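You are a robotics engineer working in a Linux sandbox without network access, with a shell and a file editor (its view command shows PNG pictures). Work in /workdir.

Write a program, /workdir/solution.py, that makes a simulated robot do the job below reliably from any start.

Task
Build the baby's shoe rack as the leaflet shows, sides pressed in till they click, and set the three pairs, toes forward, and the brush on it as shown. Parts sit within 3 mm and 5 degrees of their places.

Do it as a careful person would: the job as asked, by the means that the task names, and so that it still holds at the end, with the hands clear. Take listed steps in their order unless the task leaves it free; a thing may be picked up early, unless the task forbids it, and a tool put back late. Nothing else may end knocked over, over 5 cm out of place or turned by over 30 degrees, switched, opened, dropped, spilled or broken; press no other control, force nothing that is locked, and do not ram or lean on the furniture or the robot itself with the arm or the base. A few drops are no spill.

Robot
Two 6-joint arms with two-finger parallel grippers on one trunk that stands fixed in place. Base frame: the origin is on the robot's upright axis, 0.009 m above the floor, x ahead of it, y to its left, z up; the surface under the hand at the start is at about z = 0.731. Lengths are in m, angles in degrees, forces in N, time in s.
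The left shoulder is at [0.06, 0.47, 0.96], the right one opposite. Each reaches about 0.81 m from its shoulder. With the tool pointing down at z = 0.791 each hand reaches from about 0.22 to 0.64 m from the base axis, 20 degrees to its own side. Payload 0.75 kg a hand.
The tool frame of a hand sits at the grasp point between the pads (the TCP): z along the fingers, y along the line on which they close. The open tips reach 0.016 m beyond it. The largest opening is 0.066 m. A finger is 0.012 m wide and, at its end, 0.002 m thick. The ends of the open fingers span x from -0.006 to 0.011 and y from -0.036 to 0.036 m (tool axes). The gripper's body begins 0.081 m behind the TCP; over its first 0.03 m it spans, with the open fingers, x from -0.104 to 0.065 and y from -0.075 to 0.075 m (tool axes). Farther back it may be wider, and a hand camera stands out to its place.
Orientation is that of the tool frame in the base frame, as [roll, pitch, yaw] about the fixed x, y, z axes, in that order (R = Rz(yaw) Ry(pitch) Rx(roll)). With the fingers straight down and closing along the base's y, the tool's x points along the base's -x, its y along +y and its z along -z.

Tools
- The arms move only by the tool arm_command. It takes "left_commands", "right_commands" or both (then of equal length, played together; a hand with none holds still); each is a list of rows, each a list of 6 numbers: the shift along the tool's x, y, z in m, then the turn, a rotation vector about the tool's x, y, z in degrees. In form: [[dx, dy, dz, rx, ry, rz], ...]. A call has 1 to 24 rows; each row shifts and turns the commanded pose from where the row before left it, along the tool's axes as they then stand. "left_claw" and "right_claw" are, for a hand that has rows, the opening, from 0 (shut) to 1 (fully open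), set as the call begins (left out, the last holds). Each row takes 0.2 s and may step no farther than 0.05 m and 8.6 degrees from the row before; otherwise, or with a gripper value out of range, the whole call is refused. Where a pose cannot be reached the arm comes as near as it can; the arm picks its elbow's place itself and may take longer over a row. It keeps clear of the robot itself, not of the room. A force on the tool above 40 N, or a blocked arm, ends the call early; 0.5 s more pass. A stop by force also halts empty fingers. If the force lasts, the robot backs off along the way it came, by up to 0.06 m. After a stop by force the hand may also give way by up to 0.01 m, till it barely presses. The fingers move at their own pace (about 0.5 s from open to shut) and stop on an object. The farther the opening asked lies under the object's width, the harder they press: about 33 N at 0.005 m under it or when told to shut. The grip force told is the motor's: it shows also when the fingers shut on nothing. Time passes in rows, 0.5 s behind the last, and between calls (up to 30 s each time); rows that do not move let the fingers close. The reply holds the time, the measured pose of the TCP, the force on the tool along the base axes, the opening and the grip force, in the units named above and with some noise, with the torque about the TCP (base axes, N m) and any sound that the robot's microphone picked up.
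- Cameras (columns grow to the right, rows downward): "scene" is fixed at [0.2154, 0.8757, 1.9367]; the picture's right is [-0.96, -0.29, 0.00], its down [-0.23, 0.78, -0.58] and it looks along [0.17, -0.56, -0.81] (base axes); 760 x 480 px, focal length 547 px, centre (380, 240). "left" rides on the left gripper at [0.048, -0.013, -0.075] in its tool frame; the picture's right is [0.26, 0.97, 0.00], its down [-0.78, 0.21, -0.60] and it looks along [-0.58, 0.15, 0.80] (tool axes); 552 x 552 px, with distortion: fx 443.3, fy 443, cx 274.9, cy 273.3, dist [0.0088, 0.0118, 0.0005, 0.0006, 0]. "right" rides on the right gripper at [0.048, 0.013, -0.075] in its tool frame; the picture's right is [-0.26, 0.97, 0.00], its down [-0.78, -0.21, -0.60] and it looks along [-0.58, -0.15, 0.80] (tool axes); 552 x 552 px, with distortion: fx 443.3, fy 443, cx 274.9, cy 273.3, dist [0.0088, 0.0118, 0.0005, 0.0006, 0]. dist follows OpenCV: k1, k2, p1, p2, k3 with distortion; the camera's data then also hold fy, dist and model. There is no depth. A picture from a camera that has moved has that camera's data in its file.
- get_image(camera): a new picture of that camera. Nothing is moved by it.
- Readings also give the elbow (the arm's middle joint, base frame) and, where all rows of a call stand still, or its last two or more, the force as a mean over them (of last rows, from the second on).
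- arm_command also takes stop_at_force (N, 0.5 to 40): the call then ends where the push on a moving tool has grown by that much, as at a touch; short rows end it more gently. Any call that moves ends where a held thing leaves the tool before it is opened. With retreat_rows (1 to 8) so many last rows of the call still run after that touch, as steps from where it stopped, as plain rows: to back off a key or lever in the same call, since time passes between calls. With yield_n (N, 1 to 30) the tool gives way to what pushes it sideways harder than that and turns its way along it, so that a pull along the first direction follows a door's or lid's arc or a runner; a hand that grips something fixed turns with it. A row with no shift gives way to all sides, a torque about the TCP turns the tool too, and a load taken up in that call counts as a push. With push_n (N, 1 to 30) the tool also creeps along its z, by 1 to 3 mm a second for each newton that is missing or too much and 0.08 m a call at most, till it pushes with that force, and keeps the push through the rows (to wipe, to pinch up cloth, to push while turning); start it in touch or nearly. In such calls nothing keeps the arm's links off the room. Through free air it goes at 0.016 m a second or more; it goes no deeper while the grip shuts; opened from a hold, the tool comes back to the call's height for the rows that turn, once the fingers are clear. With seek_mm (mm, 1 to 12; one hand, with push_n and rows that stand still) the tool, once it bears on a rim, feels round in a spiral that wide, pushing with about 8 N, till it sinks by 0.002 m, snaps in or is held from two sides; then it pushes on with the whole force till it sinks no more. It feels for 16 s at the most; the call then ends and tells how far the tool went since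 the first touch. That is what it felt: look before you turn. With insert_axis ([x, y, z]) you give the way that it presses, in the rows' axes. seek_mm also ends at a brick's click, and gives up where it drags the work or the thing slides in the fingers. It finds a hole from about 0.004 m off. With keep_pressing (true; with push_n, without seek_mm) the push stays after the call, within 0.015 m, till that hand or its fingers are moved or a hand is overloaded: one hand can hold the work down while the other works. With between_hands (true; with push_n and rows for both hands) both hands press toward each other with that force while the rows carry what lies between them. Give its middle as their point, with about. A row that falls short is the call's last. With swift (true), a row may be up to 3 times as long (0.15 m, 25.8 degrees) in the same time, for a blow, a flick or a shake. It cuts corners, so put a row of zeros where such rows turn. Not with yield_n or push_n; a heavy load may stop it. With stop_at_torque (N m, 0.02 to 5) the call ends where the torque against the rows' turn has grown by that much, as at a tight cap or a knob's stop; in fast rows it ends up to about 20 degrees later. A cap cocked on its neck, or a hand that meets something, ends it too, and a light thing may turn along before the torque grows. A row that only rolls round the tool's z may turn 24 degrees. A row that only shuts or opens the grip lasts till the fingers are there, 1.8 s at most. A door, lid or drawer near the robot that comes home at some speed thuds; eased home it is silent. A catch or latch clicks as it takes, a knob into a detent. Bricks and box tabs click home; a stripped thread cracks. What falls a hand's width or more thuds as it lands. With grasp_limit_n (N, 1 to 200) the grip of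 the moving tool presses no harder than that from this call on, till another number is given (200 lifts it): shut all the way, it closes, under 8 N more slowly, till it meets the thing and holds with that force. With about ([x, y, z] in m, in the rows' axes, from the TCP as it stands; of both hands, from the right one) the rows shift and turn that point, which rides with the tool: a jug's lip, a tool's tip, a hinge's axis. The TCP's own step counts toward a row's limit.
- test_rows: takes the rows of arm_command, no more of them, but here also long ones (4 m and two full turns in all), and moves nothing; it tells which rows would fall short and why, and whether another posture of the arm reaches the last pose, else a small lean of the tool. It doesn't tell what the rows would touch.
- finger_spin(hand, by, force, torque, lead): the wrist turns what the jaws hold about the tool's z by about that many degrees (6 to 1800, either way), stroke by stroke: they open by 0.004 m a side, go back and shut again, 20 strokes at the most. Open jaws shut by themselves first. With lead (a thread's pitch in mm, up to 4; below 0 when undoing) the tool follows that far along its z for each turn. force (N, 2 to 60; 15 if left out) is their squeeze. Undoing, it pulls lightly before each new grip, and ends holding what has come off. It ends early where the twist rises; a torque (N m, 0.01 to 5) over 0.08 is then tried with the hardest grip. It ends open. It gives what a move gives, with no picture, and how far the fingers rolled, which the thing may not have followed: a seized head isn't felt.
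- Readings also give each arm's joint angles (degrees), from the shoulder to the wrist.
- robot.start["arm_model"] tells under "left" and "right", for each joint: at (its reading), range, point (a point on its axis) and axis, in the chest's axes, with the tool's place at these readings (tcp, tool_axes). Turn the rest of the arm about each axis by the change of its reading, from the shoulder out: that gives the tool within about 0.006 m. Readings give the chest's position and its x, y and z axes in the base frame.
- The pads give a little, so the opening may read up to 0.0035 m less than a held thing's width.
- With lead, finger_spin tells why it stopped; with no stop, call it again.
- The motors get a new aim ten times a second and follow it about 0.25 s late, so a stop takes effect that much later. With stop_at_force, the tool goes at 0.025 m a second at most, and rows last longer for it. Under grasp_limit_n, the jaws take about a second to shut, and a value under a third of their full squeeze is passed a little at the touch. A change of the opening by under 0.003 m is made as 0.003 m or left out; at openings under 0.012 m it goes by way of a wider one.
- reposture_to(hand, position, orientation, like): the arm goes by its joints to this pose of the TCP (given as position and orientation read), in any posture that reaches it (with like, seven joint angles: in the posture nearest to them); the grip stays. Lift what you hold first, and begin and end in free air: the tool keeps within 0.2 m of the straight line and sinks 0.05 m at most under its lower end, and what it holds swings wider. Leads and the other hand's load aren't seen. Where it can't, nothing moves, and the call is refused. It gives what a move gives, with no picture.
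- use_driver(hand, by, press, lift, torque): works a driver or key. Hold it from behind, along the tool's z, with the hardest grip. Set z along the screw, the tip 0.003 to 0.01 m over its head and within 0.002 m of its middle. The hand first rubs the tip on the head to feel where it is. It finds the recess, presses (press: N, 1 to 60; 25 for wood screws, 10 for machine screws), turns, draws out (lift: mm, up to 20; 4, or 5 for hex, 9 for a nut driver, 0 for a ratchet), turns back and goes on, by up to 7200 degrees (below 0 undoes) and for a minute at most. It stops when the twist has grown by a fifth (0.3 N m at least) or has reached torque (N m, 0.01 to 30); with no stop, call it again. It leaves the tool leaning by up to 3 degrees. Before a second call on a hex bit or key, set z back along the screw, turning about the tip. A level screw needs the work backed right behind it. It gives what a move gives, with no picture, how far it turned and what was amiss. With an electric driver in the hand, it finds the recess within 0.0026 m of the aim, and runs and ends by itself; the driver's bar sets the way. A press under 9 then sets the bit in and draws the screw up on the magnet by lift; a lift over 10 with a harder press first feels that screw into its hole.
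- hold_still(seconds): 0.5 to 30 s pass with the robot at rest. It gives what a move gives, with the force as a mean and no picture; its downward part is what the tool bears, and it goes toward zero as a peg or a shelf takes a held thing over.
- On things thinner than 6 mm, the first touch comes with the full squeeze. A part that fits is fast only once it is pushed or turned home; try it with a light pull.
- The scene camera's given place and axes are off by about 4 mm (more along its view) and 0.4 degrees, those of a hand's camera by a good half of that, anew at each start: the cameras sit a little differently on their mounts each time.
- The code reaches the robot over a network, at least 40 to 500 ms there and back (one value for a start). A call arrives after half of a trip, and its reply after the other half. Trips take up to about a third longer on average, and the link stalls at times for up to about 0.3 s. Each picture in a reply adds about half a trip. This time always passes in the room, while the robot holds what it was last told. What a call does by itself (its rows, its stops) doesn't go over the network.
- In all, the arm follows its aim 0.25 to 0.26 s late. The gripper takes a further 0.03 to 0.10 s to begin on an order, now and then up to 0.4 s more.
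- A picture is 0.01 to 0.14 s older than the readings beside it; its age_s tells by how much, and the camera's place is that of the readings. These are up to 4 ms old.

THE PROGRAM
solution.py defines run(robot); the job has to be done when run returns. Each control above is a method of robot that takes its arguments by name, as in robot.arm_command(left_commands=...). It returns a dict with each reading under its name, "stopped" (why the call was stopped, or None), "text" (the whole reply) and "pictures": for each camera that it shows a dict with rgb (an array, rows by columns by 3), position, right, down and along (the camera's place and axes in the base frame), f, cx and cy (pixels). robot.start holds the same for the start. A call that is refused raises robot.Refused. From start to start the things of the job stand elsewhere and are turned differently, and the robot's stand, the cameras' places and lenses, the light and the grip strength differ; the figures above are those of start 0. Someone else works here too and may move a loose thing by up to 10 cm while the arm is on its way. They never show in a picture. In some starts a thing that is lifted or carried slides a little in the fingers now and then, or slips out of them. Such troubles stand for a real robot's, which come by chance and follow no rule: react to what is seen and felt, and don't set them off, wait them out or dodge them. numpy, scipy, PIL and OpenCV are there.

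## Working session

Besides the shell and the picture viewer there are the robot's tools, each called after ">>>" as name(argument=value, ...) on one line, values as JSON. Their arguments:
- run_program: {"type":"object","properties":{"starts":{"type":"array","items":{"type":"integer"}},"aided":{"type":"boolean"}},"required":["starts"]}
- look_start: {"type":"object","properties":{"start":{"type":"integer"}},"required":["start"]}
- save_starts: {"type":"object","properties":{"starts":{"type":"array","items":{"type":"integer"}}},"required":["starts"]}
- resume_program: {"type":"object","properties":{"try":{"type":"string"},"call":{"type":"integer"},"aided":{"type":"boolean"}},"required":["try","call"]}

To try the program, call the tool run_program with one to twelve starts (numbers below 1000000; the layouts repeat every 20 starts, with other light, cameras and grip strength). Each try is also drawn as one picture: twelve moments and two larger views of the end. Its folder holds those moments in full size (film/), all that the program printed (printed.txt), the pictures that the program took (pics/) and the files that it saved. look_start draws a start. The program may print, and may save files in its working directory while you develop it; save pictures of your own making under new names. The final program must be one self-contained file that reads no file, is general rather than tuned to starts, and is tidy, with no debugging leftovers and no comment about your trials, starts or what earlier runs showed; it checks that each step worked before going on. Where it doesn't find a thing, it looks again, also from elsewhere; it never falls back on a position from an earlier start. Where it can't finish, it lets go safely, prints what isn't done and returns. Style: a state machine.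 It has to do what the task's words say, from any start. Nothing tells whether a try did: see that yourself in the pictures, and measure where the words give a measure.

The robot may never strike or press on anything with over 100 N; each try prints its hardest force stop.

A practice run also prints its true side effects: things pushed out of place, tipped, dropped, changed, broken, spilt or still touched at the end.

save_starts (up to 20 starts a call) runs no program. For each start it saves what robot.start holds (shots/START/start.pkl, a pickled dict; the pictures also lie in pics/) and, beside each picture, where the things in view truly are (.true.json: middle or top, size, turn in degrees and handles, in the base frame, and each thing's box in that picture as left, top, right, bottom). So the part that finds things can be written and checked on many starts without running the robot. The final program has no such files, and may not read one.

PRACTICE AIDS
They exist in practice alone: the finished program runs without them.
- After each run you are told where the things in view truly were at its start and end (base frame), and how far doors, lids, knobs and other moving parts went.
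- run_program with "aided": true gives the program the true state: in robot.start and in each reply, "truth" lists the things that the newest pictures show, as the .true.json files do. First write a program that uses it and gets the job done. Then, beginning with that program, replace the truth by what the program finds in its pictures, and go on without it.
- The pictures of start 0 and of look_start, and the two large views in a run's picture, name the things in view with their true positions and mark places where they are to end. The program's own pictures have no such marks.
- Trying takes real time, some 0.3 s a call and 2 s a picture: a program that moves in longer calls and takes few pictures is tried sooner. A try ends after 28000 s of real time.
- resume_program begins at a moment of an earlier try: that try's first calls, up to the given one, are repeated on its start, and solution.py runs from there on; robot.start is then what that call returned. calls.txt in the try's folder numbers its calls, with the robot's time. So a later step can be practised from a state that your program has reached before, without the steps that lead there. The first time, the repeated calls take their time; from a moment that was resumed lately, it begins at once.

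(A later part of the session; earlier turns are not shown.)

```bash
cd /workdir; sed -n 151,300p src/60_room.py; cat src/70_motion.py
```

```text
        pose, jacobian = part.relative(view.camera.frame)
        if not view.shows(apply(pose, corners(part.shape.bounds))):
            return None
        cov = jacobian @ self.belief.cov @ jacobian.T + (0 if widen is None else covariance(widen, part.local))
        fit = fit_shape(view, part.shape, pose, cov, self.bodies(view, part))
        if fit:
            needed = np.interp(scatter(part.shape, cov), [1.5, 4, 12, 30], [6, 14, 26, 45])
            fit.good = fit.share > 0.62 and fit.count * fit.share > needed and fit.surprise < 5
            fit.absent = fit.share < 0.5 and fit.count > 18
            if fit.good:
                if widen is not None:
                    part.blur(widen)
                self.belief.fuse(jacobian, fit.information, fit.pull)
                view.pose = view.camera.frame.pose
                view.learn_colours(fit)
        return fit

    def observe(self, camera):
        """Takes a picture and brings all that it shows up to date."""
        view = self.shoot(camera)
        for part in sorted(self.parts, key=lambda p: (p is not self.plinth, p.known and p.scatter(camera.frame))):
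            if part.known and part is not self.leaflet:
                loose = part.parent is None and part is not self.plinth
                fit = self.match(view, part, LYING * [0.3, 0.3, 1, 1, 1, 0.2] if loose else None)
                if fit and not fit.good and fit.count > 18 and not part.slot:
                    fit = self.match(view, part, SLID if self.holder_of(part) else LYING * [5, 5, 1, 1, 1, 2])
                if fit:
                    part.misses = 0 if fit.good else part.misses + fit.absent
                view.fits[part] = fit
        return view

    def sight(self, view, plane):
        """How well a view shows points that no known thing covers; 1 is from 300 mm straight above."""
        mask = view.clear.copy()
        for shape, pose in self.bodies(view):
            for box in shape.solids:
                if apply(view.pose @ pose, corners(box))[:, 2].max() > plane[0, 0, 2] - 8:
                    view.cover(mask, apply(pose, corners(box)), 0)
        points = apply(inverse(view.pose), plane)
        seen = sample(mask, view.pixels(points), cv2.INTER_NEAREST) * (points[..., 2] > 50)
        return seen * (300 * (view.pose[2, 3] - plane[..., 2]) / np.square(points).sum(2)) ** 2

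    def paint_map(self, views, paints, height):
        """For each cell of a level plane: how much it looks like the paints, and whether it was seen."""
        total, weights = np.zeros(MAP.shape[:2], np.float32), np.zeros(MAP.shape[:2], np.float32)
        plane = np.dstack([MAP, np.full(MAP.shape[:2], height)])
        for view in views:
            points = apply(inverse(view.pose), plane)
            weight = self.sight(view, plane)
            total += weight * sample(view.chance(paints), view.pixels(points))
            weights += weight
        return total / np.maximum(weights, 1e-9), np.float32(weights > 0)

    def candidates(self, views, shape, rest, count):
        """Poses at which a shape, resting in the pose `rest` but anywhere, fits the colours best."""
        box = apply(rest, corners(shape.bounds))
        half, middle = np.ptp(box, axis=0)[:2] / 2, box.mean(0)
        shoe = shape.name == "shoe"
        height = 25 if shape is FULL_HOLDER else box[:, 2].max() - (9 if shoe else 3)
        paint, seen = self.paint_map(views, list(set(shape.paints) - {DARK}), height)
        span = MAP_CELL * np.arange(-int(norm(half) / MAP_CELL) - 7, int(norm(half) / MAP_CELL) + 8)
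        offsets = np.stack(np.meshgrid(span, span), -1)
        yaws = np.arange(0, 180, 4 if half.max() > 80 else 10) * DEG
        scores = []
        for yaw in yaws:
            excess = np.abs(offsets @ turn(2, yaw)[:2, :2]) - half
            inside = excess.max(2) < (-3 if shoe else 0)
            kernel = 2.0 * inside / inside.sum()
            for axis in (0, 1):
                rim = (excess[..., axis] > 5) & (excess[..., axis] < 16) & (excess[..., 1 - axis] < 0)
                kernel -= 0.7 * rim / rim.sum()
            scores.append(cv2.filter2D(paint - 0.25 * seen, -1, np.float32(kernel), borderType=cv2.BORDER_CONSTANT))
        best, which = np.max(scores, 0), np.argmax(scores, 0)
        poses = []
        while len(poses) < count and best.max() > 0.55:
            cell = np.unravel_index(best.argmax(), best.shape)
            spot = shift(*MAP[cell]) @ turn(2, yaws[which[cell]])
            best[(np.abs((MAP - MAP[cell]) @ spot[:2, :2]) < half * 0.7 + 6).all(2)] = 0
            poses.append([spot @ turn(2, flip) @ shift(*-middle[:2]) @ rest for flip in (0, np.pi)])
        return poses

    def appraise(self, views, shape, pose, sigma):
        """Fits a supposed part to the views that show it best, and rates the outcome."""
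        cov, rating = covariance(sigma, pose), np.zeros(3)
        middle = apply(pose, corners(shape.bounds).mean(0))
        views = [view for view in views if view.shows(apply(inverse(view.pose) @ pose, corners(shape.bounds)))]

        def worth(view):
            pixels = view.pixels(apply(inverse(view.pose) @ pose, skin(shape)))
            return sample(view.clear, pixels, cv2.INTER_NEAREST).mean() ** 2 / norm(view.pose[:3, 3] - middle)

        for view in sorted(views, key=worth, reverse=True)[:3]:
            fit = fit_shape(view, shape, inverse(view.pose) @ pose, cov, self.bodies(view))
            if fit:
                rating += fit.count * np.array([1, fit.share, fit.quality])
                if fit.share < 0.4 and fit.count > 25:
                    break
                pose = pose @ from_twist(fit.twist)
                cov = np.linalg.solve(np.eye(6) + cov @ fit.information, cov) + covariance(0.4 * LYING, pose)
        count = max(rating[0], 1e-6)
        return Record(shape=shape, pose=pose, share=rating[1] / count, quality=rating[2] / count,
                      good=rating[1] > max(0.66 * count, 25), scatter=scatter(shape, cov))

    def discover(self, views, parts, rests=(np.eye(4),), sigma=LYING * [5, 5, 1, 1, 1, 3]):
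        """Looks in the views for unknown parts that are all of one kind."""
        shape = parts[0].shape
        variants = [SHOES[shape.paint, curve] for curve in (1, -1)] if shape.name == "shoe" else [shape]
        turns = 2 if shape.name in ("shoe", "plinth", "side", "full holder") else 1
        finds = [max((self.appraise(views, variant, pose, sigma) for variant in variants for pose in pair[:turns]),
                     key=lambda find: find.quality)
                 for rest in rests for pair in self.candidates(views, shape, rest, 2 * len(parts) + 2)]
        parts = list(parts)
        for find in sorted(finds, key=lambda find: -find.quality):
            core = apply(find.pose, (skin(shape) + corners(shape.bounds).mean(0)) / 2)
            if parts and find.good and Obstacles(self.solids()).distance(core).min() > 0:
                part = parts.pop()
                part.shape = find.shape
                part.settle(None, find.pose, LYING * [1 + find.scatter, 1 + find.scatter, 1, 1, 1, 1.5])

    def discover_leaflet(self, view):
        """Finds the leaflet's stand, which faces the robot from the back of the table."""
        finds = [self.appraise([view], LEAFLET, shift(x, y) @ turn(2, -90 * DEG) @ turn(0, -30 * DEG),
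                               spread(30, 30, 3, 0.5, 0.5, 5))
                 for x in range(620, 820, 60) for y in range(-200, 300, 70)]
        find = max(finds, key=lambda find: find.quality * find.good)
        if find.good:
            self.leaflet.settle(None, find.pose, LYING)


PLATFORM_SKIN = skin(Record(solids=FIXTURES[:1]))
BALL = unit(np.array([point for point in itertools.product((-1, 0, 1), repeat=3) if any(point)], float)) * 1.05


# ------------------------------------------------------- moving and looking

OWN_BODY = Obstacles([(FIXTURES[:4], np.eye(4))])


def clearance(arm, q, gap, obstacles, load=None):
    """The free room round the fingers and their load, and that round the rest of the arm.

    The robot keeps its distance from itself by its readings, so these have to leave room too.
    """
    points = np.vstack([*finger_points(FINGER_SKIN, gap), *([] if load is None else [load])])
    centres, radii = arm.spheres(q)
    distance = obstacles.distance(np.vstack([centres, apply(arm.tool.frames(q)[6], points)]))
    fingers, body = distance[len(radii):].min(), (distance[:len(radii)] - radii).min()
    if centres[:len(GRIPPER), 0].min() < 300:
        read = shift(*SHOULDER[arm.hand]) @ links(q)[6]
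        distance = OWN_BODY.distance(apply(read, np.vstack([GRIPPER[:, :3], points[:2 * len(FINGER_SKIN)]]))) - 12
        fingers = min(fingers, distance[len(GRIPPER):].min())
        body = min(body, (distance[:len(GRIPPER)] - GRIPPER[:, 3]).min())
    return fingers, body


def leeway_of(arm):
    """A function that tells the least free room of an arm in a posture, as things stand now."""
    obstacles, other = arm.room.obstacles([arm.held]), arm.room.other(arm)
    load = apply(arm.held.local, skin(arm.held.shape)) if arm.held else None

    def bulk(which, q):
        centres, radii = which.spheres(q)
        return np.vstack([centres, apply(which.tool.frames(q)[6], [0, 0, -30])]), np.append(radii, 58)

    their_centres, their_radii = bulk(other, other.tool.q)

    def leeway(q):
        centres, radii = bulk(arm, q)
        between = (norm(centres[:, None] - their_centres) - radii[:, None] - their_radii).min()
        return min(*clearance(arm, q, arm.gap if arm.held else OPEN, obstacles, load), between - 15)
    return leeway


def raised(arm, q, level, retreat):
    """The posture `q` with the tool lifted to a level and drawn in, farther than asked if need be."""
    pose, solve = arm.tool.frames(q)[6], arm.tool.solver(DEG)
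    inward = unit((SHOULDER[arm.hand] - pose[:3, 3]) * [1, 1, 0])
    for draw in range(retreat, retreat + 121, 15) if pose[2, 3] < level or retreat else ():
        lifted = solve(shift(*draw * inward + max(level - pose[2, 3], 0) * UP) @ pose)
        if lifted is not None and np.abs(lifted - q).max() < 80 * DEG:
            return lifted
    return q


def detours(arm, ends):
    """Yields pairs of postures to pass between two ends: up, over and down at first, then at random."""
    for retreat, level in itertools.product((0, 100, 220), (0, 100, 140, 180, 230, 280, 340)):
        yield [raised(arm, q, level, retreat) for q in ends]
    random = arm.room.random
    for _ in range(150):
        yield [np.clip(q + random.uniform(0, 0.7) * (arm.rest - q + random.normal(0, 0.4, 6)), JOINT_LOW, JOINT_HIGH)
               for q in ends]


def route(arm, goal):
    """A free way to a posture, as low as may be; None if there is none."""
    leeway, start = leeway_of(arm), arm.target
    ends = [(arm.tool.frames(q)[6, :3, 3], leeway(q)) for q in (start, goal)]

    def free(q):
        spot = arm.tool.frames(q)[6, :3, 3]
        return leeway(q) > min(20, *(room - 2 + 0.15 * norm(spot - end) for end, room in ends))

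    for between in detours(arm, (start, goal)) if ends[1][1] > 0 else ():
        stops = [start, *between, goal]
        if all(free(q) for a, b in zip(stops, stops[1:])
               for q in np.linspace(a, b, int(norm((b - a) * [600, 600, 400, 200, 250, 140]) / 22) + 2)[1:]):
            return [b for a, b in zip(stops, stops[1:]) if b is not a for _ in range(2)] or [goal]
    return None


def travel(arm, goal):
    path, other = route(arm, goal), arm.room.other(arm)
    if path is None and not other.held and other.target is not other.rest and goal is not arm.rest:
        travel(other, other.rest)
        path = route(arm, goal)
    if path is None:
        raise Trouble(f"no free way for the {arm.hand} arm")
    arm.follow(path, None if arm.held else OPEN)


def vantages(arm, targets, distances, count, lowest=35):
    """Yields free postures that aim the hand's camera at one of the targets, with what it would see.

    While one is being looked at, the arm is supposed to be in it.
    """
    random, solve, leeway = arm.room.random, arm.tool.solver(), leeway_of(arm)
    to_tool, postures = inverse(arm.camera.frame.local), []
    for _ in range(60 * count):
        azimuth, roll = random.uniform(-np.pi, np.pi, 2)
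        q = solve(shift(*targets[random.integers(len(targets))]) @ turn(2, azimuth)
                  @ turn(1, random.uniform(90 + lowest, 175) * DEG) @ turn(2, roll)
                  @ shift(z=-random.uniform(*distances)) @ turn(0, random.uniform(-20, 4) * DEG) @ to_tool)
        if q is not None and abs(q[3]) < 100 * DEG and q[4] > 18 * DEG and -95 * DEG < q[0] * arm.sign < 40 * DEG:
            postures.append(q)
            if len(postures) == 2 * count:
                break
    now, view = arm.tool.q, copy.copy(arm.camera.view)
    try:
        for q in itertools.islice((q for q in postures if leeway(q) > 30), count):
            arm.tool.q = q
            view.follow_camera()
            arm.room.hide_robot(view)
            yield q, view
    finally:
        arm.tool.q = now


def foresee(room, view, parts):
    """The belief as it would be after these parts were found in a view."""
    belief = copy.deepcopy(room.belief)
    for part in parts:
        pose, jacobian = part.relative(view.camera.frame)
        if view.shows(apply(pose, corners(part.shape.bounds))):
            edges = expected_edges(view, part.shape, pose, room.bodies(view, part))
            if plainness(edges).sum() > 18:
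                information = edges.motion.T * plainness(edges) @ edges.motion / (0.4 + 0.01 * len(edges.pixel))
                belief.fuse(jacobian, softening(information) @ information, np.zeros(6))
    return belief


def look_from_best(options):
    """Takes a picture from the best of (score, arm, posture) that can be got to, if any."""
    for _, arm, q in sorted(options, key=lambda option: 0.05 * norm(option[2] - option[1].target) - option[0]):
        path = route(arm, q)
        if path:
            arm.follow(path, OPEN)
            return arm.room.observe(arm.camera)
    return None


def calibrate(arm):
    """Looks at the plinth from many sides, which tells the errors of the arm and its camera."""
    room, views = arm.room, []
    for _ in range(14):
        reach = 0 if len(views) < 2 else 70
        targets = apply(room.plinth.pose, corners([-reach, -reach, 16, reach, reach, 16]))
        options = []
        for q, view in vantages(arm, targets, (340, 430) if len(views) < 2 else (270, 380), 25, 50):
            if arm.tool.pose[2, 3] > 170:
                pose, jacobian = room.plinth.relative(arm.camera.frame)
                seen = plainness(expected_edges(view, PLINTH, pose, [])).sum()
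                news = np.linalg.slogdet(jacobian @ room.belief.cov @ jacobian.T + np.diag(np.square(2 * MODEL_ERROR)))
                options.append((min(seen, 100) / 8 + (news[1] if views else 0), arm, q))
        view = look_from_best(options)
        if view and view.fits[room.plinth] and view.fits[room.plinth].good:
            views.append(view)
        if len(views) == 7:
            return views
    raise Trouble(f"the {arm.hand} camera doesn't find the plinth")


def sweep(room, views, wanted, most, level=15):
    """Adds views until the wanted cells of the map have been seen well enough."""
    plane = np.dstack([MAP, np.full(MAP.shape[:2], level)])[::5, ::5]
    lack = np.maximum(0.5 * wanted[::5, ::5] - sum(room.sight(view, plane) for view in views), 0)
    for _ in range(most):
        if not (lack > 0.2).any():
            break
        options = [(np.minimum(room.sight(view, plane), lack).sum() / 20, arm, q) for arm in room.arms if not arm.held
                   for q, view in vantages(arm, plane[lack > 0.2], (290, 420), 25, 50)
                   if arm.tool.pose[2, 3] > 170 and arm.tool.pose[0, 3] < 640]
        view = look_from_best([option for option in options if option[0] > 0.25])
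        if not view:
            break
        views.append(view)
        lack = np.maximum(lack - room.sight(view, plane), 0)
    return views


def inspect(room, part, tolerance, reference=None, arms=None, most=4):
    """Looks at a part until its pose is known well enough; False if it isn't seen where it should be."""
    size = norm(np.ptp(corners(part.shape.bounds), axis=0))
    targets = apply(part.pose, (skin(part.shape) + 2 * corners(part.shape.bounds).mean(0)) / 3)
    seen = misses = 0
    for _ in range(most):
        jacobian, options = part.relative(reference)[1], []
        for arm in arms or [arm for arm in room.arms if not arm.held]:
            for q, view in vantages(arm, targets, (130 + size / 5, 260 + size / 3), 40, 20):
                belief = foresee(room, view, {part: 0, room.plinth: 0})
                options.append((-np.log(max(scatter(part.shape, jacobian @ belief.cov @ jacobian.T), 0.7 * tolerance)),
                                arm, q))
        view = look_from_best(options)
        fit = view and view.fits[part]
        seen, misses = seen + bool(fit and fit.good), misses + bool(fit and fit.absent)
        if misses > seen + 1 or seen > misses and part.scatter(reference) < tolerance:
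            break
    return seen > misses
```

```bash
cd /workdir; cat src/75_plan.py src/80_skills.py
```

```text
# ---------------------------------------------------------------- planning

APPROACH = 60.0
DETOUR = 3.5
TIER = GROOVE_FLOOR + np.array(STEP_HEIGHT)


class Slot:
    """A place on the plinth; `depth` is how far a part runs between others on its way down into it."""

    def __init__(self, shape, x, y, z, depth):
        self.shape, self.depth = shape, depth
        turns = (0, np.pi) if shape in (SLAT, RAIL, BRUSH) else (0,)
        self.poses = [shift(x, y, z) @ turn(2, angle) for angle in turns]

    def error(self, pose):
        """How far a pose on the plinth is from this place, in millimetres; 5 degrees count as 3 mm."""
        offsets = [inverse(goal) @ pose for goal in self.poses]
        offset, box = max(offsets, key=lambda offset: offset[0, 0]), corners(self.shape.bounds)
        moved = apply(offset, box) - box
        return max(norm(moved.mean(0)), 0.6 * norm(to_twist(offset)[3:]) / DEG, 0.7 * norm(moved).max())


def bar_slots(shape, notches):
    return [Slot(shape, 0, NOTCH_Y[notch], TIER[notch // 4] - 16, 16) for notch in notches]


def pair_slots(paint, x, y, z):
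    return [Slot(SHOES[paint, curve], x - 24 * curve, y, z, 15) for curve in (1, -1)]


STEPS = [[Slot(SIDE, x, 0, GROOVE_FLOOR, PLINTH_TOP - GROOVE_FLOOR) for x in (-GROOVE_X, GROOVE_X)],
         bar_slots(SLAT, (0, 1, 2, 4, 5, 6)),
         bar_slots(RAIL, (3, 7)),
         pair_slots(RED, -50, -76.5, TIER[0]) + pair_slots(YELLOW, 50, -76.5, TIER[0]),
         pair_slots(TEAL, -50, 53.5, TIER[1]),
         [Slot(BRUSH, 50, 52, TIER[1], 2)]]


def by_cost(options):
    return sorted(options, key=lambda option: option.cost)


def grasps_of(yaw, width, top, depth, contacts, most_roll=90):
    """Ways to hold a part by a cross-section, handiest first; a contact is (x, y, cost).

    The hand may lean along the part. It may also roll round it, which gives more reach: then one
    fingertip bears low on the near face and the other finger on the far upper edge.
    """
    grasps = []
    for (x, y, cost), flip, roll, lean in itertools.product(
            contacts, (0, 180), (0, 8, -8, 16, -16, 24, -24, 30, -30, 36, -36, 42, -42), range(-60, 61, 10)):
        sin, cos = abs(np.sin(roll * DEG)), np.cos(roll * DEG)
        low = max(top - (depth + width * sin) / cos, 1.7 + 4 * sin + 5.1 * cos * abs(np.sin(lean * DEG)))
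        gap = width / cos + max(0, (top - low) * cos - width * sin) * max(0, sin / cos - 0.1)
        tool = (shift(x, y) @ turn(2, (yaw + flip) * DEG) @ shift(0, -np.sign(roll) * width / 2, low)
                @ turn(0, roll * DEG) @ shift(y=np.sign(roll) * gap / 2) @ turn(1, (180 + lean) * DEG))
        if abs(roll) <= most_roll:
            grasps.append(Record(width=gap, tool=tool @ shift(*-FINGERTIP), firm=abs(roll) <= 16 and cost < 3,
                                 cost=cost + (lean / 30) ** 2 + (abs(roll) / 8) ** 1.5))
    return by_cost(grasps)


GRASPS = {"side": grasps_of(90, 10, 95, 23, [(0, 34, 0), (0, 16, 1), (0, 55, 1.5)], 0),
          "slat": grasps_of(0, 16, 16, 9, [(x, 0, abs(x) / 20) for x in (0, 30, -30, 65, -65, 100, -100)]),
          "rail": grasps_of(0, 16, 32, 10, [(x, 0, abs(x) / 15) for x in (0, 25, -25, 55, -55)]),
          "shoe": by_cost(grasps_of(90, 28.5, 24, 13, [(0, 12, 0), (0, 27, 1), (0, 38, 3)])
                          + grasps_of(90, 35, 16, 8, [(0, -21, 6)])),
          "brush": grasps_of(90, 22, 26, 8, [(0, y, abs(y) / 16) for y in (0, 16, -16, 32, -32)])}
# Round one of a side's teeth, with the fingertips on the floors of the notches: this can't slip in a push.
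TOOTH_GRASPS = grasps_of(0, 15, 95, 6, [(0, 36, 0)], 0)


def stance(arm, pose, grasp, obstacles):
    """What it costs an arm to take or leave a part in a pose, and how far to open; None if it can't."""
    tool, solve = pose @ grasp.tool, arm.tool.solver()
    low = solve(tool)
    high = None if low is None else solve(shift(z=APPROACH) @ tool)
    if high is None or np.abs(high - low).max() > 45 * DEG:
        return None
    fingers, body = clearance(arm, low, grasp.width + 4, obstacles)
    if fingers < 1.5 or body < 4:
        return None
    body = min(body, *clearance(arm, high, OPEN, obstacles))
    if body < 4:
        return None
    margin, play = max((min(play, 4, 1.3 * clearance(arm, low, grasp.width + 2 * play, obstacles)[0]), play)
                       for play in (2, 3, 4.5, 7))
    strain = max(0, 45 - high[2] / DEG, 45 - low[2] / DEG) / 20 + max(0, 25 - min(low[4], high[4]) / DEG) / 15
    return Record(arm=arm, grasp=grasp, pose=pose, play=play, gap=grasp.width + 2 * play,
                  cost=grasp.cost / 2 + 0.6 * (4 - margin) + max(0, 20 - body) / 10 + strain)


def stances(room, poses, grasps, obstacles, slack=2.5, limit=np.inf):
    """The stances that cost at most `slack` more than the cheapest, in the order of their cost."""
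    found = []
    for grasp, arm, pose in itertools.product(grasps, room.arms, poses):
        if grasp.cost / 2 > limit:
            break
        option = stance(arm, pose, grasp, obstacles)
        if option:
            found.append(option)
            limit = min(limit, option.cost + slack)
    return by_cost(option for option in found if option.cost <= limit)


def takes_of(room, part):
    """The ways to take a part, or the way in which it is held."""
    for arm in room.arms:
        if arm.held is part:
            return [Record(arm=arm, cost=0, grasp=Record(width=arm.gap + 1, tool=inverse(part.local), cost=0,
                                                         firm=arm.grasp.firm))]
    grasps = [copy.copy(grasp) for grasp in GRASPS[part.shape.name]]
    for grasp in grasps:
        grasp.cost += 3 * sum(norm(grasp.tool[:3, 2] - failed.tool[:3, 2]) < 0.1 for failed in part.failed_grasps)
    return stances(room, [part.pose], by_cost(grasps), room.obstacles([part]))


def best_pair(firsts, poses, obstacles, limit=np.inf):
    """The cheapest (cost, first, second) that joins a stance to one with the same hold in one of the poses."""
    best = (limit, None, None)
    for first in firsts:
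        for pose in poses if first.cost + first.grasp.cost / 2 < best[0] else ():
            second = stance(first.arm, pose, first.grasp, obstacles)
            if second and first.cost + second.cost < best[0]:
                best = (first.cost + second.cost, first, second)
    return best


def resting_spots(room, part, on_rack):
    """Yields free places where a part can wait: on the table, or also on the plinth or a tier."""
    filled = sum(other.slot is not None for other in room.pieces)
    plinth, uniform = room.plinth.pose, room.random.uniform
    others = Obstacles(room.solids([part]))
    outline = skin(part.shape)
    outline[:, 2] = np.maximum(outline[:, 2], 14)
    for attempt in range(4000):
        flip = turn(2, np.pi * room.random.integers(2))
        if on_rack and attempt % 3 == 0 and filled < 2:
            pose = plinth @ shift(uniform(-50, 50), 0, PLINTH_TOP) @ turn(2, uniform(-90, 90) * DEG) @ flip
            room_needed = 12
        elif on_rack and attempt % 3 == 0 and filled >= 10:
            y, z = ((-80, TIER[0]), (50, TIER[1]))[attempt % 2]
            pose, room_needed = plinth @ shift(uniform(-85, 85), y, z) @ turn(2, uniform(-35, 35) * DEG) @ flip, 3
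        else:
            pose = shift(uniform(room.front + 20, 680), uniform(-480, 480)) @ turn(2, uniform(0, np.pi)) @ flip
            room_needed = 12 if apply(pose, outline)[:, 0].min() > room.front else np.inf
        if others.distance(apply(pose, outline)).min() > room_needed:
            yield pose


def plan_move(room, part, slot):
    """The move that brings a part to a slot, or to a spot from which it can be brought there, if any."""
    obstacles, takes = room.obstacles([part]), takes_of(room, part)
    goals = [room.plinth.pose @ pose for pose in slot.poses]
    cost, take, leave = best_pair([take for take in takes if take.grasp.firm], goals, obstacles)
    move = take and Record(part=part, slot=slot, cost=cost, take=take, leave=leave)
    if takes and cost > DETOUR + takes[0].cost:
        leaves = stances(room, goals, [grasp for grasp in GRASPS[part.shape.name] if grasp.firm], obstacles)
        for spot in itertools.islice(resting_spots(room, part, True), 150 if leaves else 0):
            usable = [take for take in takes[:40] if take.grasp.firm or spot[2, 3] < 20]
            there, take, leave = best_pair(usable, [spot], obstacles, cost - DETOUR - leaves[0].cost)
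            if take:
                onward, final, _ = best_pair(leaves[:40], [spot], obstacles, cost - DETOUR - there)
                if final:
                    cost = there + onward + DETOUR
                    move = Record(part=part, slot=None, cost=cost, take=take, leave=leave)
    return move


def future_obstacles(room, part):
    """The obstacles with the rack as it will stand when a part's turn has come."""
    last = max(i for i, step in enumerate(STEPS) if any(slot.shape is part.shape for slot in step))
    return room.obstacles([part], [(slot.shape.solids, room.plinth.pose @ slot.poses[0])
                                   for step in STEPS[:last + 1] for slot in step])


def effort(room, part, pose, obstacles, limit=np.inf):
    """What it costs at least to take a part from a pose."""
    return min((take.cost for take in stances(room, [pose], GRASPS[part.shape.name], obstacles, 0, limit)),
               default=np.inf)


def gets_walled_in(room, part):
    later = effort(room, part, part.pose, future_obstacles(room, part))
    return later > 1.5 and later > effort(room, part, part.pose, room.obstacles([part])) + 1.2


def plan_parking(room, part):
    """The move that brings a part to a spot on the table where it will be easy to take, if any."""
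    obstacles, later, takes = room.obstacles([part]), future_obstacles(room, part), takes_of(room, part)
    cost, move = np.inf, None
    for spot in itertools.islice(resting_spots(room, part, False), 200 if takes else 0):
        there, take, leave = best_pair(takes[:40], [spot], obstacles, cost)
        onward = 2 * effort(room, part, spot, later, min(3, (cost - there) / 2)) if take else np.inf
        if there + onward < cost:
            cost = there + onward
            move = Record(part=part, slot=None, cost=cost, take=take, leave=leave)
    return move


def over_plinth(room, part):
    points = apply(part.relative(room.plinth)[0], skin(part.shape))
    return ((np.abs(points[:, :2]) < PLINTH.bounds[3:5] - 4).all(1) & (points[:, 2] > 20)).any()


def moves_toward(room, slots):
    """Yields what might be done next toward filling the slots, most urgent first; None where it can't."""
    loose = [part for part in room.pieces if not part.slot]
    due = [part for part in loose if any(slot.shape is part.shape for slot in slots)]
    middle = np.mean([part.home for part in due], 0)
    slots = sorted(slots, key=lambda slot: -norm((room.plinth.pose @ slot.poses[0])[:3, 3] - middle))
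    held = [arm.held for arm in room.arms if arm.held]
    for part in held or [part for part in loose if over_plinth(room, part)]:
        here = part.relative(room.plinth)[0]
        for slot in sorted(slots, key=lambda slot: min(slot.error(here), 15)):
            if slot.shape is part.shape:
                yield plan_move(room, part, slot)
        yield plan_parking(room, part)
    if held:
        return
    for part in loose:
        if part.shape is not SIDE and gets_walled_in(room, part):
            yield plan_parking(room, part)
    for slot in slots:
        moves = [plan_move(room, part, slot) for part in due if part.shape is slot.shape]
        yield min(filter(None, moves), key=lambda move: move.cost, default=None)
    for part in sorted(loose, key=lambda part: min(norm(part.pose[:3, 3] - other.pose[:3, 3]) for other in due)):
        yield plan_parking(room, part)


# ------------------------------------------------------------------ skills

def rise(arm, height=APPROACH):
    """Goes straight up, as far as the arm can."""
    start, solve = arm.tool.frames(arm.target)[6], arm.tool.solver(DEG)
    path = [solve(shift(z=z) @ start) for z in height * np.array([0.04, 0.12, 0.25, 0.45, 0.7, 1])]
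    arm.follow([arm.target] + [q for q in path if q is not None])


def confirm(arm, part):
    """Makes sure with the hand's camera that a part lies where it is thought to."""
    arm.room.observe(arm.camera)
    if part.misses:
        raise Trouble(f"the {part.shape.name} isn't where it was")


def take(part, how):
    """Comes down round a part and shuts the fingers on it."""
    arm = how.arm
    travel(arm, arm.joints(shift(z=APPROACH) @ part.pose @ how.grasp.tool))
    confirm(arm, part)
    tool = part.pose @ how.grasp.tool
    tips = apply(tool, np.vstack(finger_points(FINGER_HULL[:4], how.gap)))
    over = apply(part.pose, corners(part.shape.bounds))[:, 2].max() - tips[:, 2].min() + 6
    arm.grip(how.gap, 1)
    arm.glide(shift(z=over + 4) @ tool, pause=0)
    miss = arm.home_in(shift(z=over) @ tool, corners([-15, 0, 16, 20, 0, 16]), min(1.0, how.play / 4))
    confirm(arm, part)
    arm.glide(tool, 20, pause=2)
    note("take", "hover miss", miss[0], "at grasp", fmt(to_twist(inverse(part.pose @ how.grasp.tool) @ arm.tool.pose)), arm.force)
    if arm.tool.pose[2, 3] > tool[2, 3] + 4.5:
        raise Trouble(f"the fingers don't get round the {part.shape.name}")
    part.attach(arm.tool)
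    part.blur(spread(0.5, 1.5, 0.5, 1.5, 1, 1.5) * (1 if how.grasp.firm else 3))
    arm.held, arm.grasp = part, copy.copy(how.grasp)
    arm.grip(0, 4)
    note("closed", arm.gap, "of", how.grasp.width)
    check_hold(arm)


def check_hold(arm):
    if not arm.holds():
        raise Trouble(f"the {arm.hand} hand doesn't hold the {arm.held.shape.name}")


def watch_load(arm, cameras, slide=1.0):
    """Looks at the held part, which may have slid in the fingers."""
    check_hold(arm)
    arm.held.blur(slide * spread(2, 0.1, 2, 0.2, 2, 0.2))
    for camera in cameras:
        arm.room.observe(camera)
    note("in hand", fmt(to_twist(arm.grasp.tool @ arm.held.local)), arm.held.scatter(arm.tool), "gap", arm.gap)


def hold_over(arm, goal, height, tolerance):
    """Brings the held part right above a pose on the plinth, until the cameras agree that it is there."""
    room, part = arm.room, arm.held
    foot = corners(part.shape.bounds * [0.85, 0.95, 0, 0.85, 0.95, 0])
    for _ in range(3):
        tool = shift(z=height) @ room.plinth.pose @ goal @ inverse(part.local)
        arm.glide(shift(z=4) @ tool, pause=0)
        arm.home_in(tool, apply(part.local, foot), tolerance)
        watch_load(arm, [arm.camera, room.other(arm).camera], 0.2)
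        miss = apply(part.relative(room.plinth)[0], foot) - apply(shift(z=height) @ goal, foot)
        note("over", miss[[0, -1]])
        if norm(miss * [1, 1, 0.4]).max() < 2.6 * tolerance:
            break


def lower(arm, pose, enough):
    """Lowers the held part to a pose, feeling round for the way in where it catches."""
    part, radius = arm.held, 0.0
    tool = pose @ inverse(part.local)

    def height():
        return apply(arm.tool.pose, FINGERTIP)[2] - apply(tool, FINGERTIP)[2]

    while height() > enough and radius < (3.1 if height() > 2.5 else 0.1):
        before = height()
        level = max(before - 5.5, -1.5)
        if radius:
            phases = np.linspace(0, 3 * np.pi, 16)
            swing = radius * np.sin(phases / 3) ** 0.4 * np.array([np.cos(phases), np.sin(phases)])
            arm.follow([arm.joints(shift(x, y, level) @ tool) for x, y in swing.T], pause=2)
        else:
            arm.glide(shift(z=level) @ tool, pause=2)
        if radius: note("lower", radius, level, "h", height(), fmt(to_twist(inverse(pose) @ part.pose)), arm.force)
        radius = 0.0 if height() < before - 1.5 else radius + 0.75
    note("lowered", height(), fmt(to_twist(inverse(pose) @ part.pose)), arm.force)
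    return height() < max(enough, 2.5)


def press(arm):
    """Pushes straight down, harder and harder, until something clicks or the fingers slip."""
    room, force, q, level = arm.room, 10, arm.tool.q, arm.tool.pose[2, 3]
    for _ in range(12):
        if room.clicked or arm.force[2] > 34 or norm(arm.force) > 36 or arm.tool.pose[2, 3] < level - 9:
            break
        arm.follow([q] * 2, push=force, pause=2)
        force += min(5, 37 - norm(arm.force))
    note("press", room.clicked, force, arm.force, arm.tool.pose[2, 3] - level)
    arm.follow([arm.tool.q], pause=2)
    room.plinth.blur(LYING * [0.5, 0.5, 0, 0, 0, 0.15])


def let_go(arm, gap):
    """Opens the fingers and draws them off upward."""
    part = arm.held
    arm.follow([arm.tool.q], pause=1)
    part.attach(arm.room.plinth if over_plinth(arm.room, part) else None)
    part.blur(spread(1, 1, 2, 2, 2, 1) * (1 if arm.grasp.firm else 3))
    arm.held = None
    arm.grip(gap, 4)
    rise(arm)
```

```bash
cd /workdir; cat src/90_job.py; cat dev/mk.sh dev/harness.py dev/run_dev.py dev/ed.py; ls dev
```

```text
# --------------------------------------------------------------------- job

WORK_AREA = (MAP[..., 0] > 195) & (MAP[..., 0] < 770) & (np.abs(MAP[..., 1] - 10) < 550)
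MOST_MOVES, MOST_TROUBLES, MOST_SEARCHES = 70, 25, 6


class Job:
    """The state machine: each state is a method that returns the name of the next one."""

    def __init__(self, robot):
        self.room = Room(robot)
        self.views, self.move = [], None
        self.moves = self.troubles = self.searches = 0

    def start(self):
        for arm in self.room.arms:
            arm.reposture(arm.rest)
        self.overview = self.room.shoot(self.room.scene)
        return "find_plinth"

    def find_plinth(self):
        room, views = self.room, []
        room.discover([self.overview], [room.plinth], sigma=LYING * [8, 8, 1, 1, 1, 3])
        while not room.plinth.known and len(views) < 12:
            sweep(room, views, norm(MAP - [420, 30]) < 150 + 30 * len(views), 1)
            room.discover(views[-1:], [room.plinth], sigma=spread(20, 20, 20, 4, 4, 5))
        if not room.plinth.known:
            raise Trouble("the plinth isn't to be seen")
        pose, doubt = room.plinth.pose, 30 if views else 15
        note("plinth", len(views), pose[:3, 3], heading(pose) / DEG)
        room.plinth.settle(None, shift(*pose[:2, 3]) @ turn(2, heading(pose)), np.zeros(6))
        room.base.blur(spread(doubt, doubt, 0, 0, 0, doubt / 8))
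        room.front = pose[0, 3] - 135
        return "calibrate"

    def calibrate(self):
        room = self.room
        self.views = [view for arm in room.arms for view in calibrate(arm)[2:]]
        room.match(self.overview, room.plinth)
        self.overview.pose = room.scene.frame.pose
        room.discover_leaflet(self.overview)
        note("leaflet", room.leaflet.known, room.leaflet.pose[:3, 3])
        return "survey"

    def survey(self):
        """Looks for all that is missing: first round where it was last, then everywhere."""
        room, area = self.room, WORK_AREA
        if self.moves and self.searches % 3 < 2:
            area = np.any([norm(MAP - part.pose[:2, 3]) < 190 for part in room.missing()], 0) & (MAP[..., 0] > 185)
        views, self.views = sweep(room, self.views, area, 12), []
        if not room.plinth.known:
            room.discover(views, [room.plinth])
        if not room.holder.known:
            room.holder.shape = FULL_HOLDER
            room.discover(views, [room.holder])
            room.holder.shape = HOLDER
            for side, x in zip(room.pieces, (-HOLDER_X, HOLDER_X)) if room.holder.known else ():
                side.settle(room.holder, shift(x, 0, HOLDER_FLOOR), spread(0.4, 0.6, 0.5, 0.05, 1, 0.1))
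        missing = [part for part in room.pieces if not part.known and (part.shape is not SIDE or room.holder.known)]
        for _, group in itertools.groupby(missing, lambda part: (part.shape.name, part.shape.paint)):
            room.discover(views, list(group))
        note("missing", [i for i, p in enumerate(room.parts) if not p.known])
        self.searches = self.searches + 1 if room.missing() else 0
        return "choose" if self.searches < MOST_SEARCHES else "finish"

    def choose(self):
        """Settles what is in doubt, then plans the next move."""
        room = self.room
        for part in [room.plinth] + room.pieces:
            if part.known and part.misses > 1 and not part.slot and not room.holder_of(part):
                part.known = inspect(room, part, np.inf)
        if room.missing():
            return "survey"
        filled = [part.slot for part in room.pieces]
        slots = next(filter(None, ([slot for slot in step if slot not in filled] for step in STEPS)), None)
        if not slots:
            return "review"
        self.move, self.moves = next(filter(None, moves_toward(room, slots)), None), self.moves + 1
        if not self.move or self.moves > MOST_MOVES:
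            return "finish"
        self.move.goal = inverse(room.plinth.pose) @ self.move.leave.pose
        return "carry" if self.move.take.arm.held else "pick"

    def pick(self):
        part, how = self.move.part, self.move.take
        if not inspect(self.room, part, 0.6, arms=[how.arm], most=2) and part.misses:
            part.misses += 1
            return "choose"
        part.failed_grasps.append(how.grasp)
        take(part, how)
        rise(how.arm)
        part.failed_grasps.clear()
        return "carry"

    def carry(self):
        room, move, arm = self.room, self.move, self.move.take.arm
        watch_load(arm, [arm.camera])
        travel(arm, arm.joints(shift(z=APPROACH) @ room.plinth.pose @ move.goal @ inverse(move.part.local)))
        watch_load(arm, [arm.camera])
        return "insert" if move.slot else "set_down"

    def set_down(self):
        room, move, arm = self.room, self.move, self.move.take.arm
        hold_over(arm, move.goal, 8, 1.2)
        lower(arm, room.plinth.pose @ move.goal, 1)
        let_go(arm, move.leave.gap)
        move.part.flatten(move.leave.pose[2, 3])
        return "check"

    def insert(self):
        room, move, part, arm = self.room, self.move, self.move.part, self.move.take.arm
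        tolerance = 0.48 if part.shape in (SIDE, SLAT, RAIL) else 0.6
        arm.glide(shift(z=move.slot.depth + 14) @ room.plinth.pose @ move.goal @ inverse(part.local))
        room.observe(arm.camera)
        inspect(room, part, tolerance, room.plinth, most=3)
        note("inspected", fmt(to_twist(arm.grasp.tool @ part.local)), part.scatter(room.plinth))
        if part.misses > 1 or room.plinth.misses > 1:
            raise Trouble(f"the {part.shape.name} isn't seen over its place")
        hold_over(arm, move.goal, move.slot.depth + 3, tolerance)
        room.clicked = False
        if not lower(arm, room.plinth.pose @ move.goal, 6 if part.shape is SIDE else 1):
            raise Trouble(f"the {part.shape.name} doesn't go in")
        if part.shape is SIDE:
            press(arm)
        let_go(arm, move.leave.gap)
        if part.shape is SIDE:
            part.settle(room.plinth, move.goal, spread(0.5, 0.5, 2, 0.5, 3, 0.3))
        return "seat" if part.shape is SIDE and not room.clicked else "check"

    def seat(self):
        """Presses a side home that slid through the fingers before it clicked."""
        room, part = self.room, self.move.part
        inspect(room, part, 0.7)
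        ways = stances(room, [part.pose], TOOTH_GRASPS, room.obstacles([part]))
        if not ways:
            raise Trouble("the side can't be pressed")
        how = ways[0]
        how.gap = how.grasp.width + 11
        take(part, how)
        how.arm.glide(shift(z=2) @ room.plinth.pose @ self.move.goal @ inverse(part.local), 3)
        press(how.arm)
        let_go(how.arm, how.gap)
        part.settle(room.plinth, self.move.goal, spread(0.5, 0.5, 2, 0.5, 3, 0.3))
        return "check"

    def check(self):
        """Looks whether the part lies where it was left, and whether that is near enough to its slot."""
        room, part, slot = self.room, self.move.part, self.move.slot
        seen = [room.observe(arm.camera).fits[part] for arm in room.arms]
        if not any(fit and fit.good for fit in seen) or slot and part.scatter(room.plinth) > 0.9:
            part.known = inspect(room, part, 0.9, room.plinth) or not part.misses
        if slot and part.shape is SIDE and room.clicked:
            part.known, part.slot = True, slot
        elif slot and part.known and slot.error(part.relative(room.plinth)[0]) < 2:
            part.slot = slot
        note("PLACED" if part.slot else "LEFT", part.shape.name, fmt(to_twist(inverse(self.move.goal) @ part.relative(room.plinth)[0])), part.scatter(room.plinth))
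        return "choose"

    def review(self):
        """Looks over the finished rack for anything that was nudged since it was set down."""
        room = self.room
        free = [part for part in room.pieces if part.shape not in (SIDE, SLAT, RAIL)]
        for part in free:
            part.blur(LYING * [1.5, 1.5, 1, 1, 1, 2])
        for part in free:
            if part.scatter(room.plinth) > 0.9:
                part.known = inspect(room, part, 0.9, room.plinth) or not part.misses
        for part in free:
            note("review", part.shape.name, part.known, part.slot.error(part.local), fmt(to_twist(inverse(part.slot.poses[0]) @ part.local)))
            if not part.known or part.slot.error(part.local) > 2.5:
                part.slot = None
        return "finish" if all(part.slot for part in free) else "choose"

    def recover(self):
        """Gets the hands into free air after a trouble, and notes a part that was lost."""
        for arm in self.room.arms:
            if arm.held:
                arm.grip(0)
                if not arm.holds():
                    arm.held.attach(None)
                    arm.held.misses, arm.held = 2, None
                    arm.grip(arm.gap + 6)
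            if leeway_of(arm)(arm.target) < 15:
                rise(arm)
            if not arm.synced:
                arm.reposture(arm.target)
        return "choose"

    def finish(self):
        for arm in self.room.arms:
            travel(arm, arm.rest)


def run(robot):
    job, state = Job(robot), "start"
    while state:
        try:
            state = getattr(job, state)()
        except Trouble as trouble:
            print(f"{state}: {trouble}")
            job.troubles += 1
            state = "recover" if job.troubles < MOST_TROUBLES else None if state == "finish" else "finish"
#!/bin/bash
# mk.sh MOVES [RESUME] [runner]
cd /workdir; (cat src/*.py dev/harness.py; echo "MOVES=${1:-99}; RESUME='$2'"; cat dev/${3:-run_dev}.py) > solution.py; python3 -c "import solution"; date


# ---- development harness
import pickle, time, traceback, os, re
np.set_printoptions(suppress=True, linewidth=200, precision=2)
def fmt(x): return np.r_[x[:3], np.degrees(x[3:])].round(2)
class Recorder:
    def __init__(s, robot):
        s.robot, s.start, s.Refused, s.log, s.base, s.t = robot, robot.start, robot.Refused, [], 0, 0
    def __getattr__(s, name):
        def call(**k):
            r = getattr(s.robot, name)(**k); s.t = r.get('t', s.t)
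            s.log.append((name, k, {**r, 'pictures': {c: {a: b for a, b in p.items() if a != 'rgb'} for c, p in r['pictures'].items()}}))
            extra = {a: b for a, b in r.items() if not a.startswith(('left_', 'right_', 'chest', 'left joints', 'right joints')) and a not in ('t', 'text', 'pictures', 'truth') and b}
            if extra: note('EXTRA', extra)
            return r
        return call
REC = [None]
def note(*a):
    r = REC[0]
    if r: open('notes.txt', 'a').write(f'[{r.base + len(r.log)}] ' + re.sub(' +', ' ', ' '.join(f'{x:.2f}' if isinstance(x, float) else str(x).replace('\n', '') for x in a)) + '\n')
    else: print(*a)
def wrap(cls, name, after):
    f = getattr(cls, name)
    def g(*a, **k):
        r = f(*a, **k); after(r, *a, **k); return r
    setattr(cls, name, g)
def _obs(view, room, camera, *a, **k):
    im = np.uint8(view.rgb[:, :, ::-1] * (0.75 + 0.25 * view.clear[..., None])).copy(); s = ''
    for p, f in view.fits.items():
        if f:
            if f.count > 5: s += f' {p.shape.name[:2]}{room.parts.index(p)}{"" if f.good else "!"}:{f.share:.2f}/{f.count:.0f}/{f.surprise:.1f}'
            for q, h in zip(f.edges.pixel, f.hit): cv2.circle(im, (int(q[0] + .5), int(q[1] + .5)), 1, (255, 0, 0) if h else (0, 0, 255), -1)
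    note('  view', camera.name[0], s)
    if REC[0]: cv2.imwrite(f'v{REC[0].base + len(REC[0].log):04d}.jpg', im, [1, 88])
wrap(Room, 'observe', _obs)
View.__getstate__ = lambda s: {**s.__dict__, 'rgb': np.uint8(s.rgb), 'chances': None, 'fits': {}} if PICKLING else s.__dict__
PICKLING = False
class Pick(pickle.Pickler):
    def persistent_id(s, o):
        if isinstance(o, Recorder): return 'robot'
        if isinstance(o, Slot): return [f'STEPS[{i}][{j}]' for i, s in enumerate(STEPS) for j, q in enumerate(s) if q is o][0]
        if isinstance(o, ShoeShape): return f'SHOES[{o.paint},{o.curve}]'
        if isinstance(o, BoxShape): return [k for k, v in globals().items() if v is o][0]
        if isinstance(o, type) and globals().get(o.__name__) is o and o.__name__ != 'Rotation': return o.__name__
def save_job(job, name):
    global PICKLING
    PICKLING = True
    with open(name, 'wb') as f: Pick(f).dump(job)
    PICKLING = False
def load_job(name, robot):
    class U(pickle.Unpickler):
        def persistent_load(s, k): return robot if k == 'robot' else eval(k)
    return U(open(name, 'rb')).load()
def gdesc(g):
    t = g.tool; return f'lean{np.degrees(np.arctan2(t[2, 0], -t[2, 2])):.0f} roll{np.degrees(np.arcsin(t[2, 1])):.0f} at{apply(t, FINGERTIP).round()}'
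def upgrade(job):
    R = job.room
    for k, v in dict(moves=0, troubles=0, searches=0).items(): job.__dict__.setdefault(k, v)
    for k, v in dict(pieces=R.parts[3:], clicked=False, front=R.plinth.pose[0, 3] - 135).items(): R.__dict__.setdefault(k, v)
    for p in R.parts:
        for k, v in dict(misses=0, failed_grasps=[], home=p.pose[:3, 3]).items(): p.__dict__.setdefault(k, v)
    for a in R.arms:
        for k, v in dict(synced=True, grasp=None).items(): a.__dict__.setdefault(k, v)
    job.troubles = 0
_home = Arm.home_in
def _h(arm, *a, **k):
    n = len(REC[0].log); m = _home(arm, *a, **k); note('  home', len(REC[0].log) - n, float(norm(m * [1, 1, .4]).max()), 'q2', round(np.degrees(arm.tool.q[2]))); return m
Arm.home_in = _h
def run(robot):
    rec = REC[0] = Recorder(robot)
    try:
        if RESUME:
            job, state = load_job('/workdir/runs/' + RESUME, rec), "choose"
            rec.base = int(RESUME[-8:-4]); upgrade(job)
        else: job, state = Job(rec), "start"
        n = 0
        while state:
            if state == "choose":
                save_job(job, f'job{rec.base + len(rec.log):04d}.pkl'); n += 1
                if n > MOVES: break
            last = state
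            try: state = getattr(job, state)()
            except Trouble as t:
                note('TROUBLE', state, t); job.troubles += 1
                state = "recover" if job.troubles < 8 and state != 'finish' else None
            if last == 'choose' and state in ('pick', 'carry'):
                m = job.move; g = m.take.grasp
                note('==', state, f't={rec.t:.0f} cpu={time.process_time():.0f}', m.part.shape.name, job.room.parts.index(m.part), m.take.arm.hand, gdesc(g), 'cost', m.cost, 'from', m.part.pose[:3, 3].round(), 'SLOT' if m.slot else 'to', (m.goal if m.slot else m.leave.pose)[:3, 3].round())
            elif state in ('survey', 'seat', 'review', 'finish'): note('==', state, f't={rec.t:.0f}')
        print('placed', sum(bool(p.slot) for p in job.room.pieces), 'moves', job.moves, 'troubles', job.troubles)
        save_job(job, 'end.pkl')
    except Exception: print(traceback.format_exc()[-200:]); note(traceback.format_exc()[-900:])
    finally:
        pickle.dump(rec.log, open('log.pkl', 'wb'))
def sub(f,a,b):
    f=[g for g in __import__('glob').glob('/workdir/src/*.py') if f in g][0] if '/' not in f else '/workdir/'+f
    s=open(f).read();assert s.count(a)==1,(f,a,s.count(a));open(f,'w').write(s.replace(a,b))
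a1.py
a2.py
above.npy
b1.py
ba4.pkl
base0.py
crop.py
d1.py
d2.py
d3.py
e1.py
e2.py
e3.py
e4.py
ed.py
f1.py
f2.py
f3.py
fing.npy
g1.py
g2.py
geo0.py
h1.py
harness.py
hy_006_start12_left.npy
hy_006_start12_right.npy
hy_006_start2_left.npy
hy_006_start2_right.npy
hy_006_start7_left.npy
hy_006_start7_right.npy
j1.py
k1.py
k2.py
k3.py
k_006_start12.pkl
k_006_start2.pkl
k_006_start7.pkl
kin0.py
lay.py
lib.py
look0.py
mk.sh
mont.py
p1.py
p2.pkl
p2.py
p3.py
plot.py
poses4.pkl
rect.py
run_body.py
run_dev.py
run_ik.py
run_lim.py
run_survey.py
s1.py
s2.py
sheet.py
t1.py
t2.py
t3.py
t4.py
t5.py
t6.py
v.py
v_006_start12.pkl
v_006_start2.pkl
v_006_start7.pkl
vis0.py
x1.py
```

```bash
cd /workdir; ls runs/019_start6 | grep -v '^v\|^job' | head; ls runs/019_start6/film; ls runs/019_start6 | grep job | tr '\n' ' '; cat dev/j1.py dev/v.py; ls /tmp/src_v1
```

```text
calls.txt
end.pkl
film
film.png
log.pkl
notes.txt
pics
printed.txt
solution.py
00_408s.png
01_505s.png
02_698s.png
03_862s.png
04_1177s.png
05_1450s.png
06_1979s.png
07_2436s.png
08_3321s.png
09_4090s.png
10_5294s.png
11_5575s.png
job0399.pkl job0435.pkl job0486.pkl job0540.pkl job0556.pkl job0609.pkl job0624.pkl job0676.pkl job0693.pkl job0747.pkl job0800.pkl job0858.pkl job0907.pkl job0964.pkl job1002.pkl job1051.pkl job1094.pkl job1147.pkl job1187.pkl job1244.pkl job1282.pkl job1341.pkl job1376.pkl job1437.pkl job1492.pkl job1547.pkl job1587.pkl job1632.pkl job1677.pkl job1724.pkl job1770.pkl job1815.pkl job1870.pkl job1917.pkl job1959.pkl job1995.pkl job2030.pkl job2062.pkl job2120.pkl job2160.pkl job2219.pkl job2274.pkl job2317.pkl job2338.pkl job2353.pkl job2368.pkl job2384.pkl job2439.pkl job2487.pkl job2530.pkl job2586.pkl job2627.pkl job2678.pkl job2721.pkl job2771.pkl job2802.pkl job2838.pkl job2874.pkl job2909.pkl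 job2943.pkl job2951.pkl job2996.pkl job3037.pkl job3059.pkl job3102.pkl job3148.pkl from lib import *
d=glob.glob(f'/workdir/runs/{sys.argv[1]}')[0];L=pickle.load(open(d+'/log.pkl','rb'));aim={};base=0
if L[0][0]!='reposture_to':
    f=sorted(glob.glob(d+'/job0*.pkl'))[0];base=int(f[-8:-4]);J=load_job(f,None)
    for a in J.room.arms: aim[a.hand]=shift(*SHOULDER[a.hand])@links(a.aim)[6]
for i,(n,k,r) in enumerate(L,base+1):
    if n=='reposture_to':
        M=shift(*np.array(k['position'])*1e3);M[:3,:3]=Rotation.from_euler('xyz',k['orientation'],degrees=True).as_matrix();aim[k['hand']]=M
    if n=='arm_command':
        h='left' if 'left_commands' in k else 'right'
        for row in k[h+'_commands']: aim[h]=aim[h]@from_twist(np.array(row)*spread(1000,1000,1000,1,1,1))
        qa=solve_joints(shift(*-SHOULDER[h])@aim[h]);q=solve_joints(shift(*-SHOULDER[h])@toolpose(r,h))
        if any(int(a)<=i<=int(b) for a,b in (x.split('-') for x in sys.argv[2:])): print(i,h[0],len(k[h+'_commands']),'q',np.degrees(q).round(2),'aim-q+sag',np.degrees(qa-q+SAG*gravity_torque(links(q),.03)).round(2),r[h+'_contact_force'],r[h+'_finger_gap'])
import sys,glob,cv2,numpy as np
# v.py RUN scale n n n ...
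d=glob.glob(f'/workdir/runs/{sys.argv[1]}*')[0] if not glob.glob(f'/workdir/runs/{sys.argv[1]}') else f'/workdir/runs/{sys.argv[1]}';sc=float(sys.argv[2]);F={int(f[-8:-4]):f for f in glob.glob(d+'/v*.jpg')};ims=[]
for n in map(int,sys.argv[3:]):
    k=min(F,key=lambda k:abs(k-n));im=cv2.imread(F[k]);im=cv2.resize(im,(552,552*im.shape[0]//im.shape[1]));im=np.pad(im,((0,552-im.shape[0]),(0,0),(0,0)));cv2.putText(im,str(k),(5,25),0,.9,(0,0,255),2);ims.append(im)
c=min(len(ims),3 if len(ims)!=4 else 2) if len(ims)<7 else 4
while len(ims)%c: ims.append(ims[0]*0)
cv2.imwrite('/tmp/a.png',cv2.resize(np.vstack([np.hstack(ims[i:i+c]) for i in range(0,len(ims),c)]),None,fx=sc,fy=sc,interpolation=cv2.INTER_AREA))
10_geo.py
20_shapes.py
30_filter.py
40_vision.py
50_arm.py
60_room.py
70_motion.py
75_plan.py
80_skills.py
90_job.py
```

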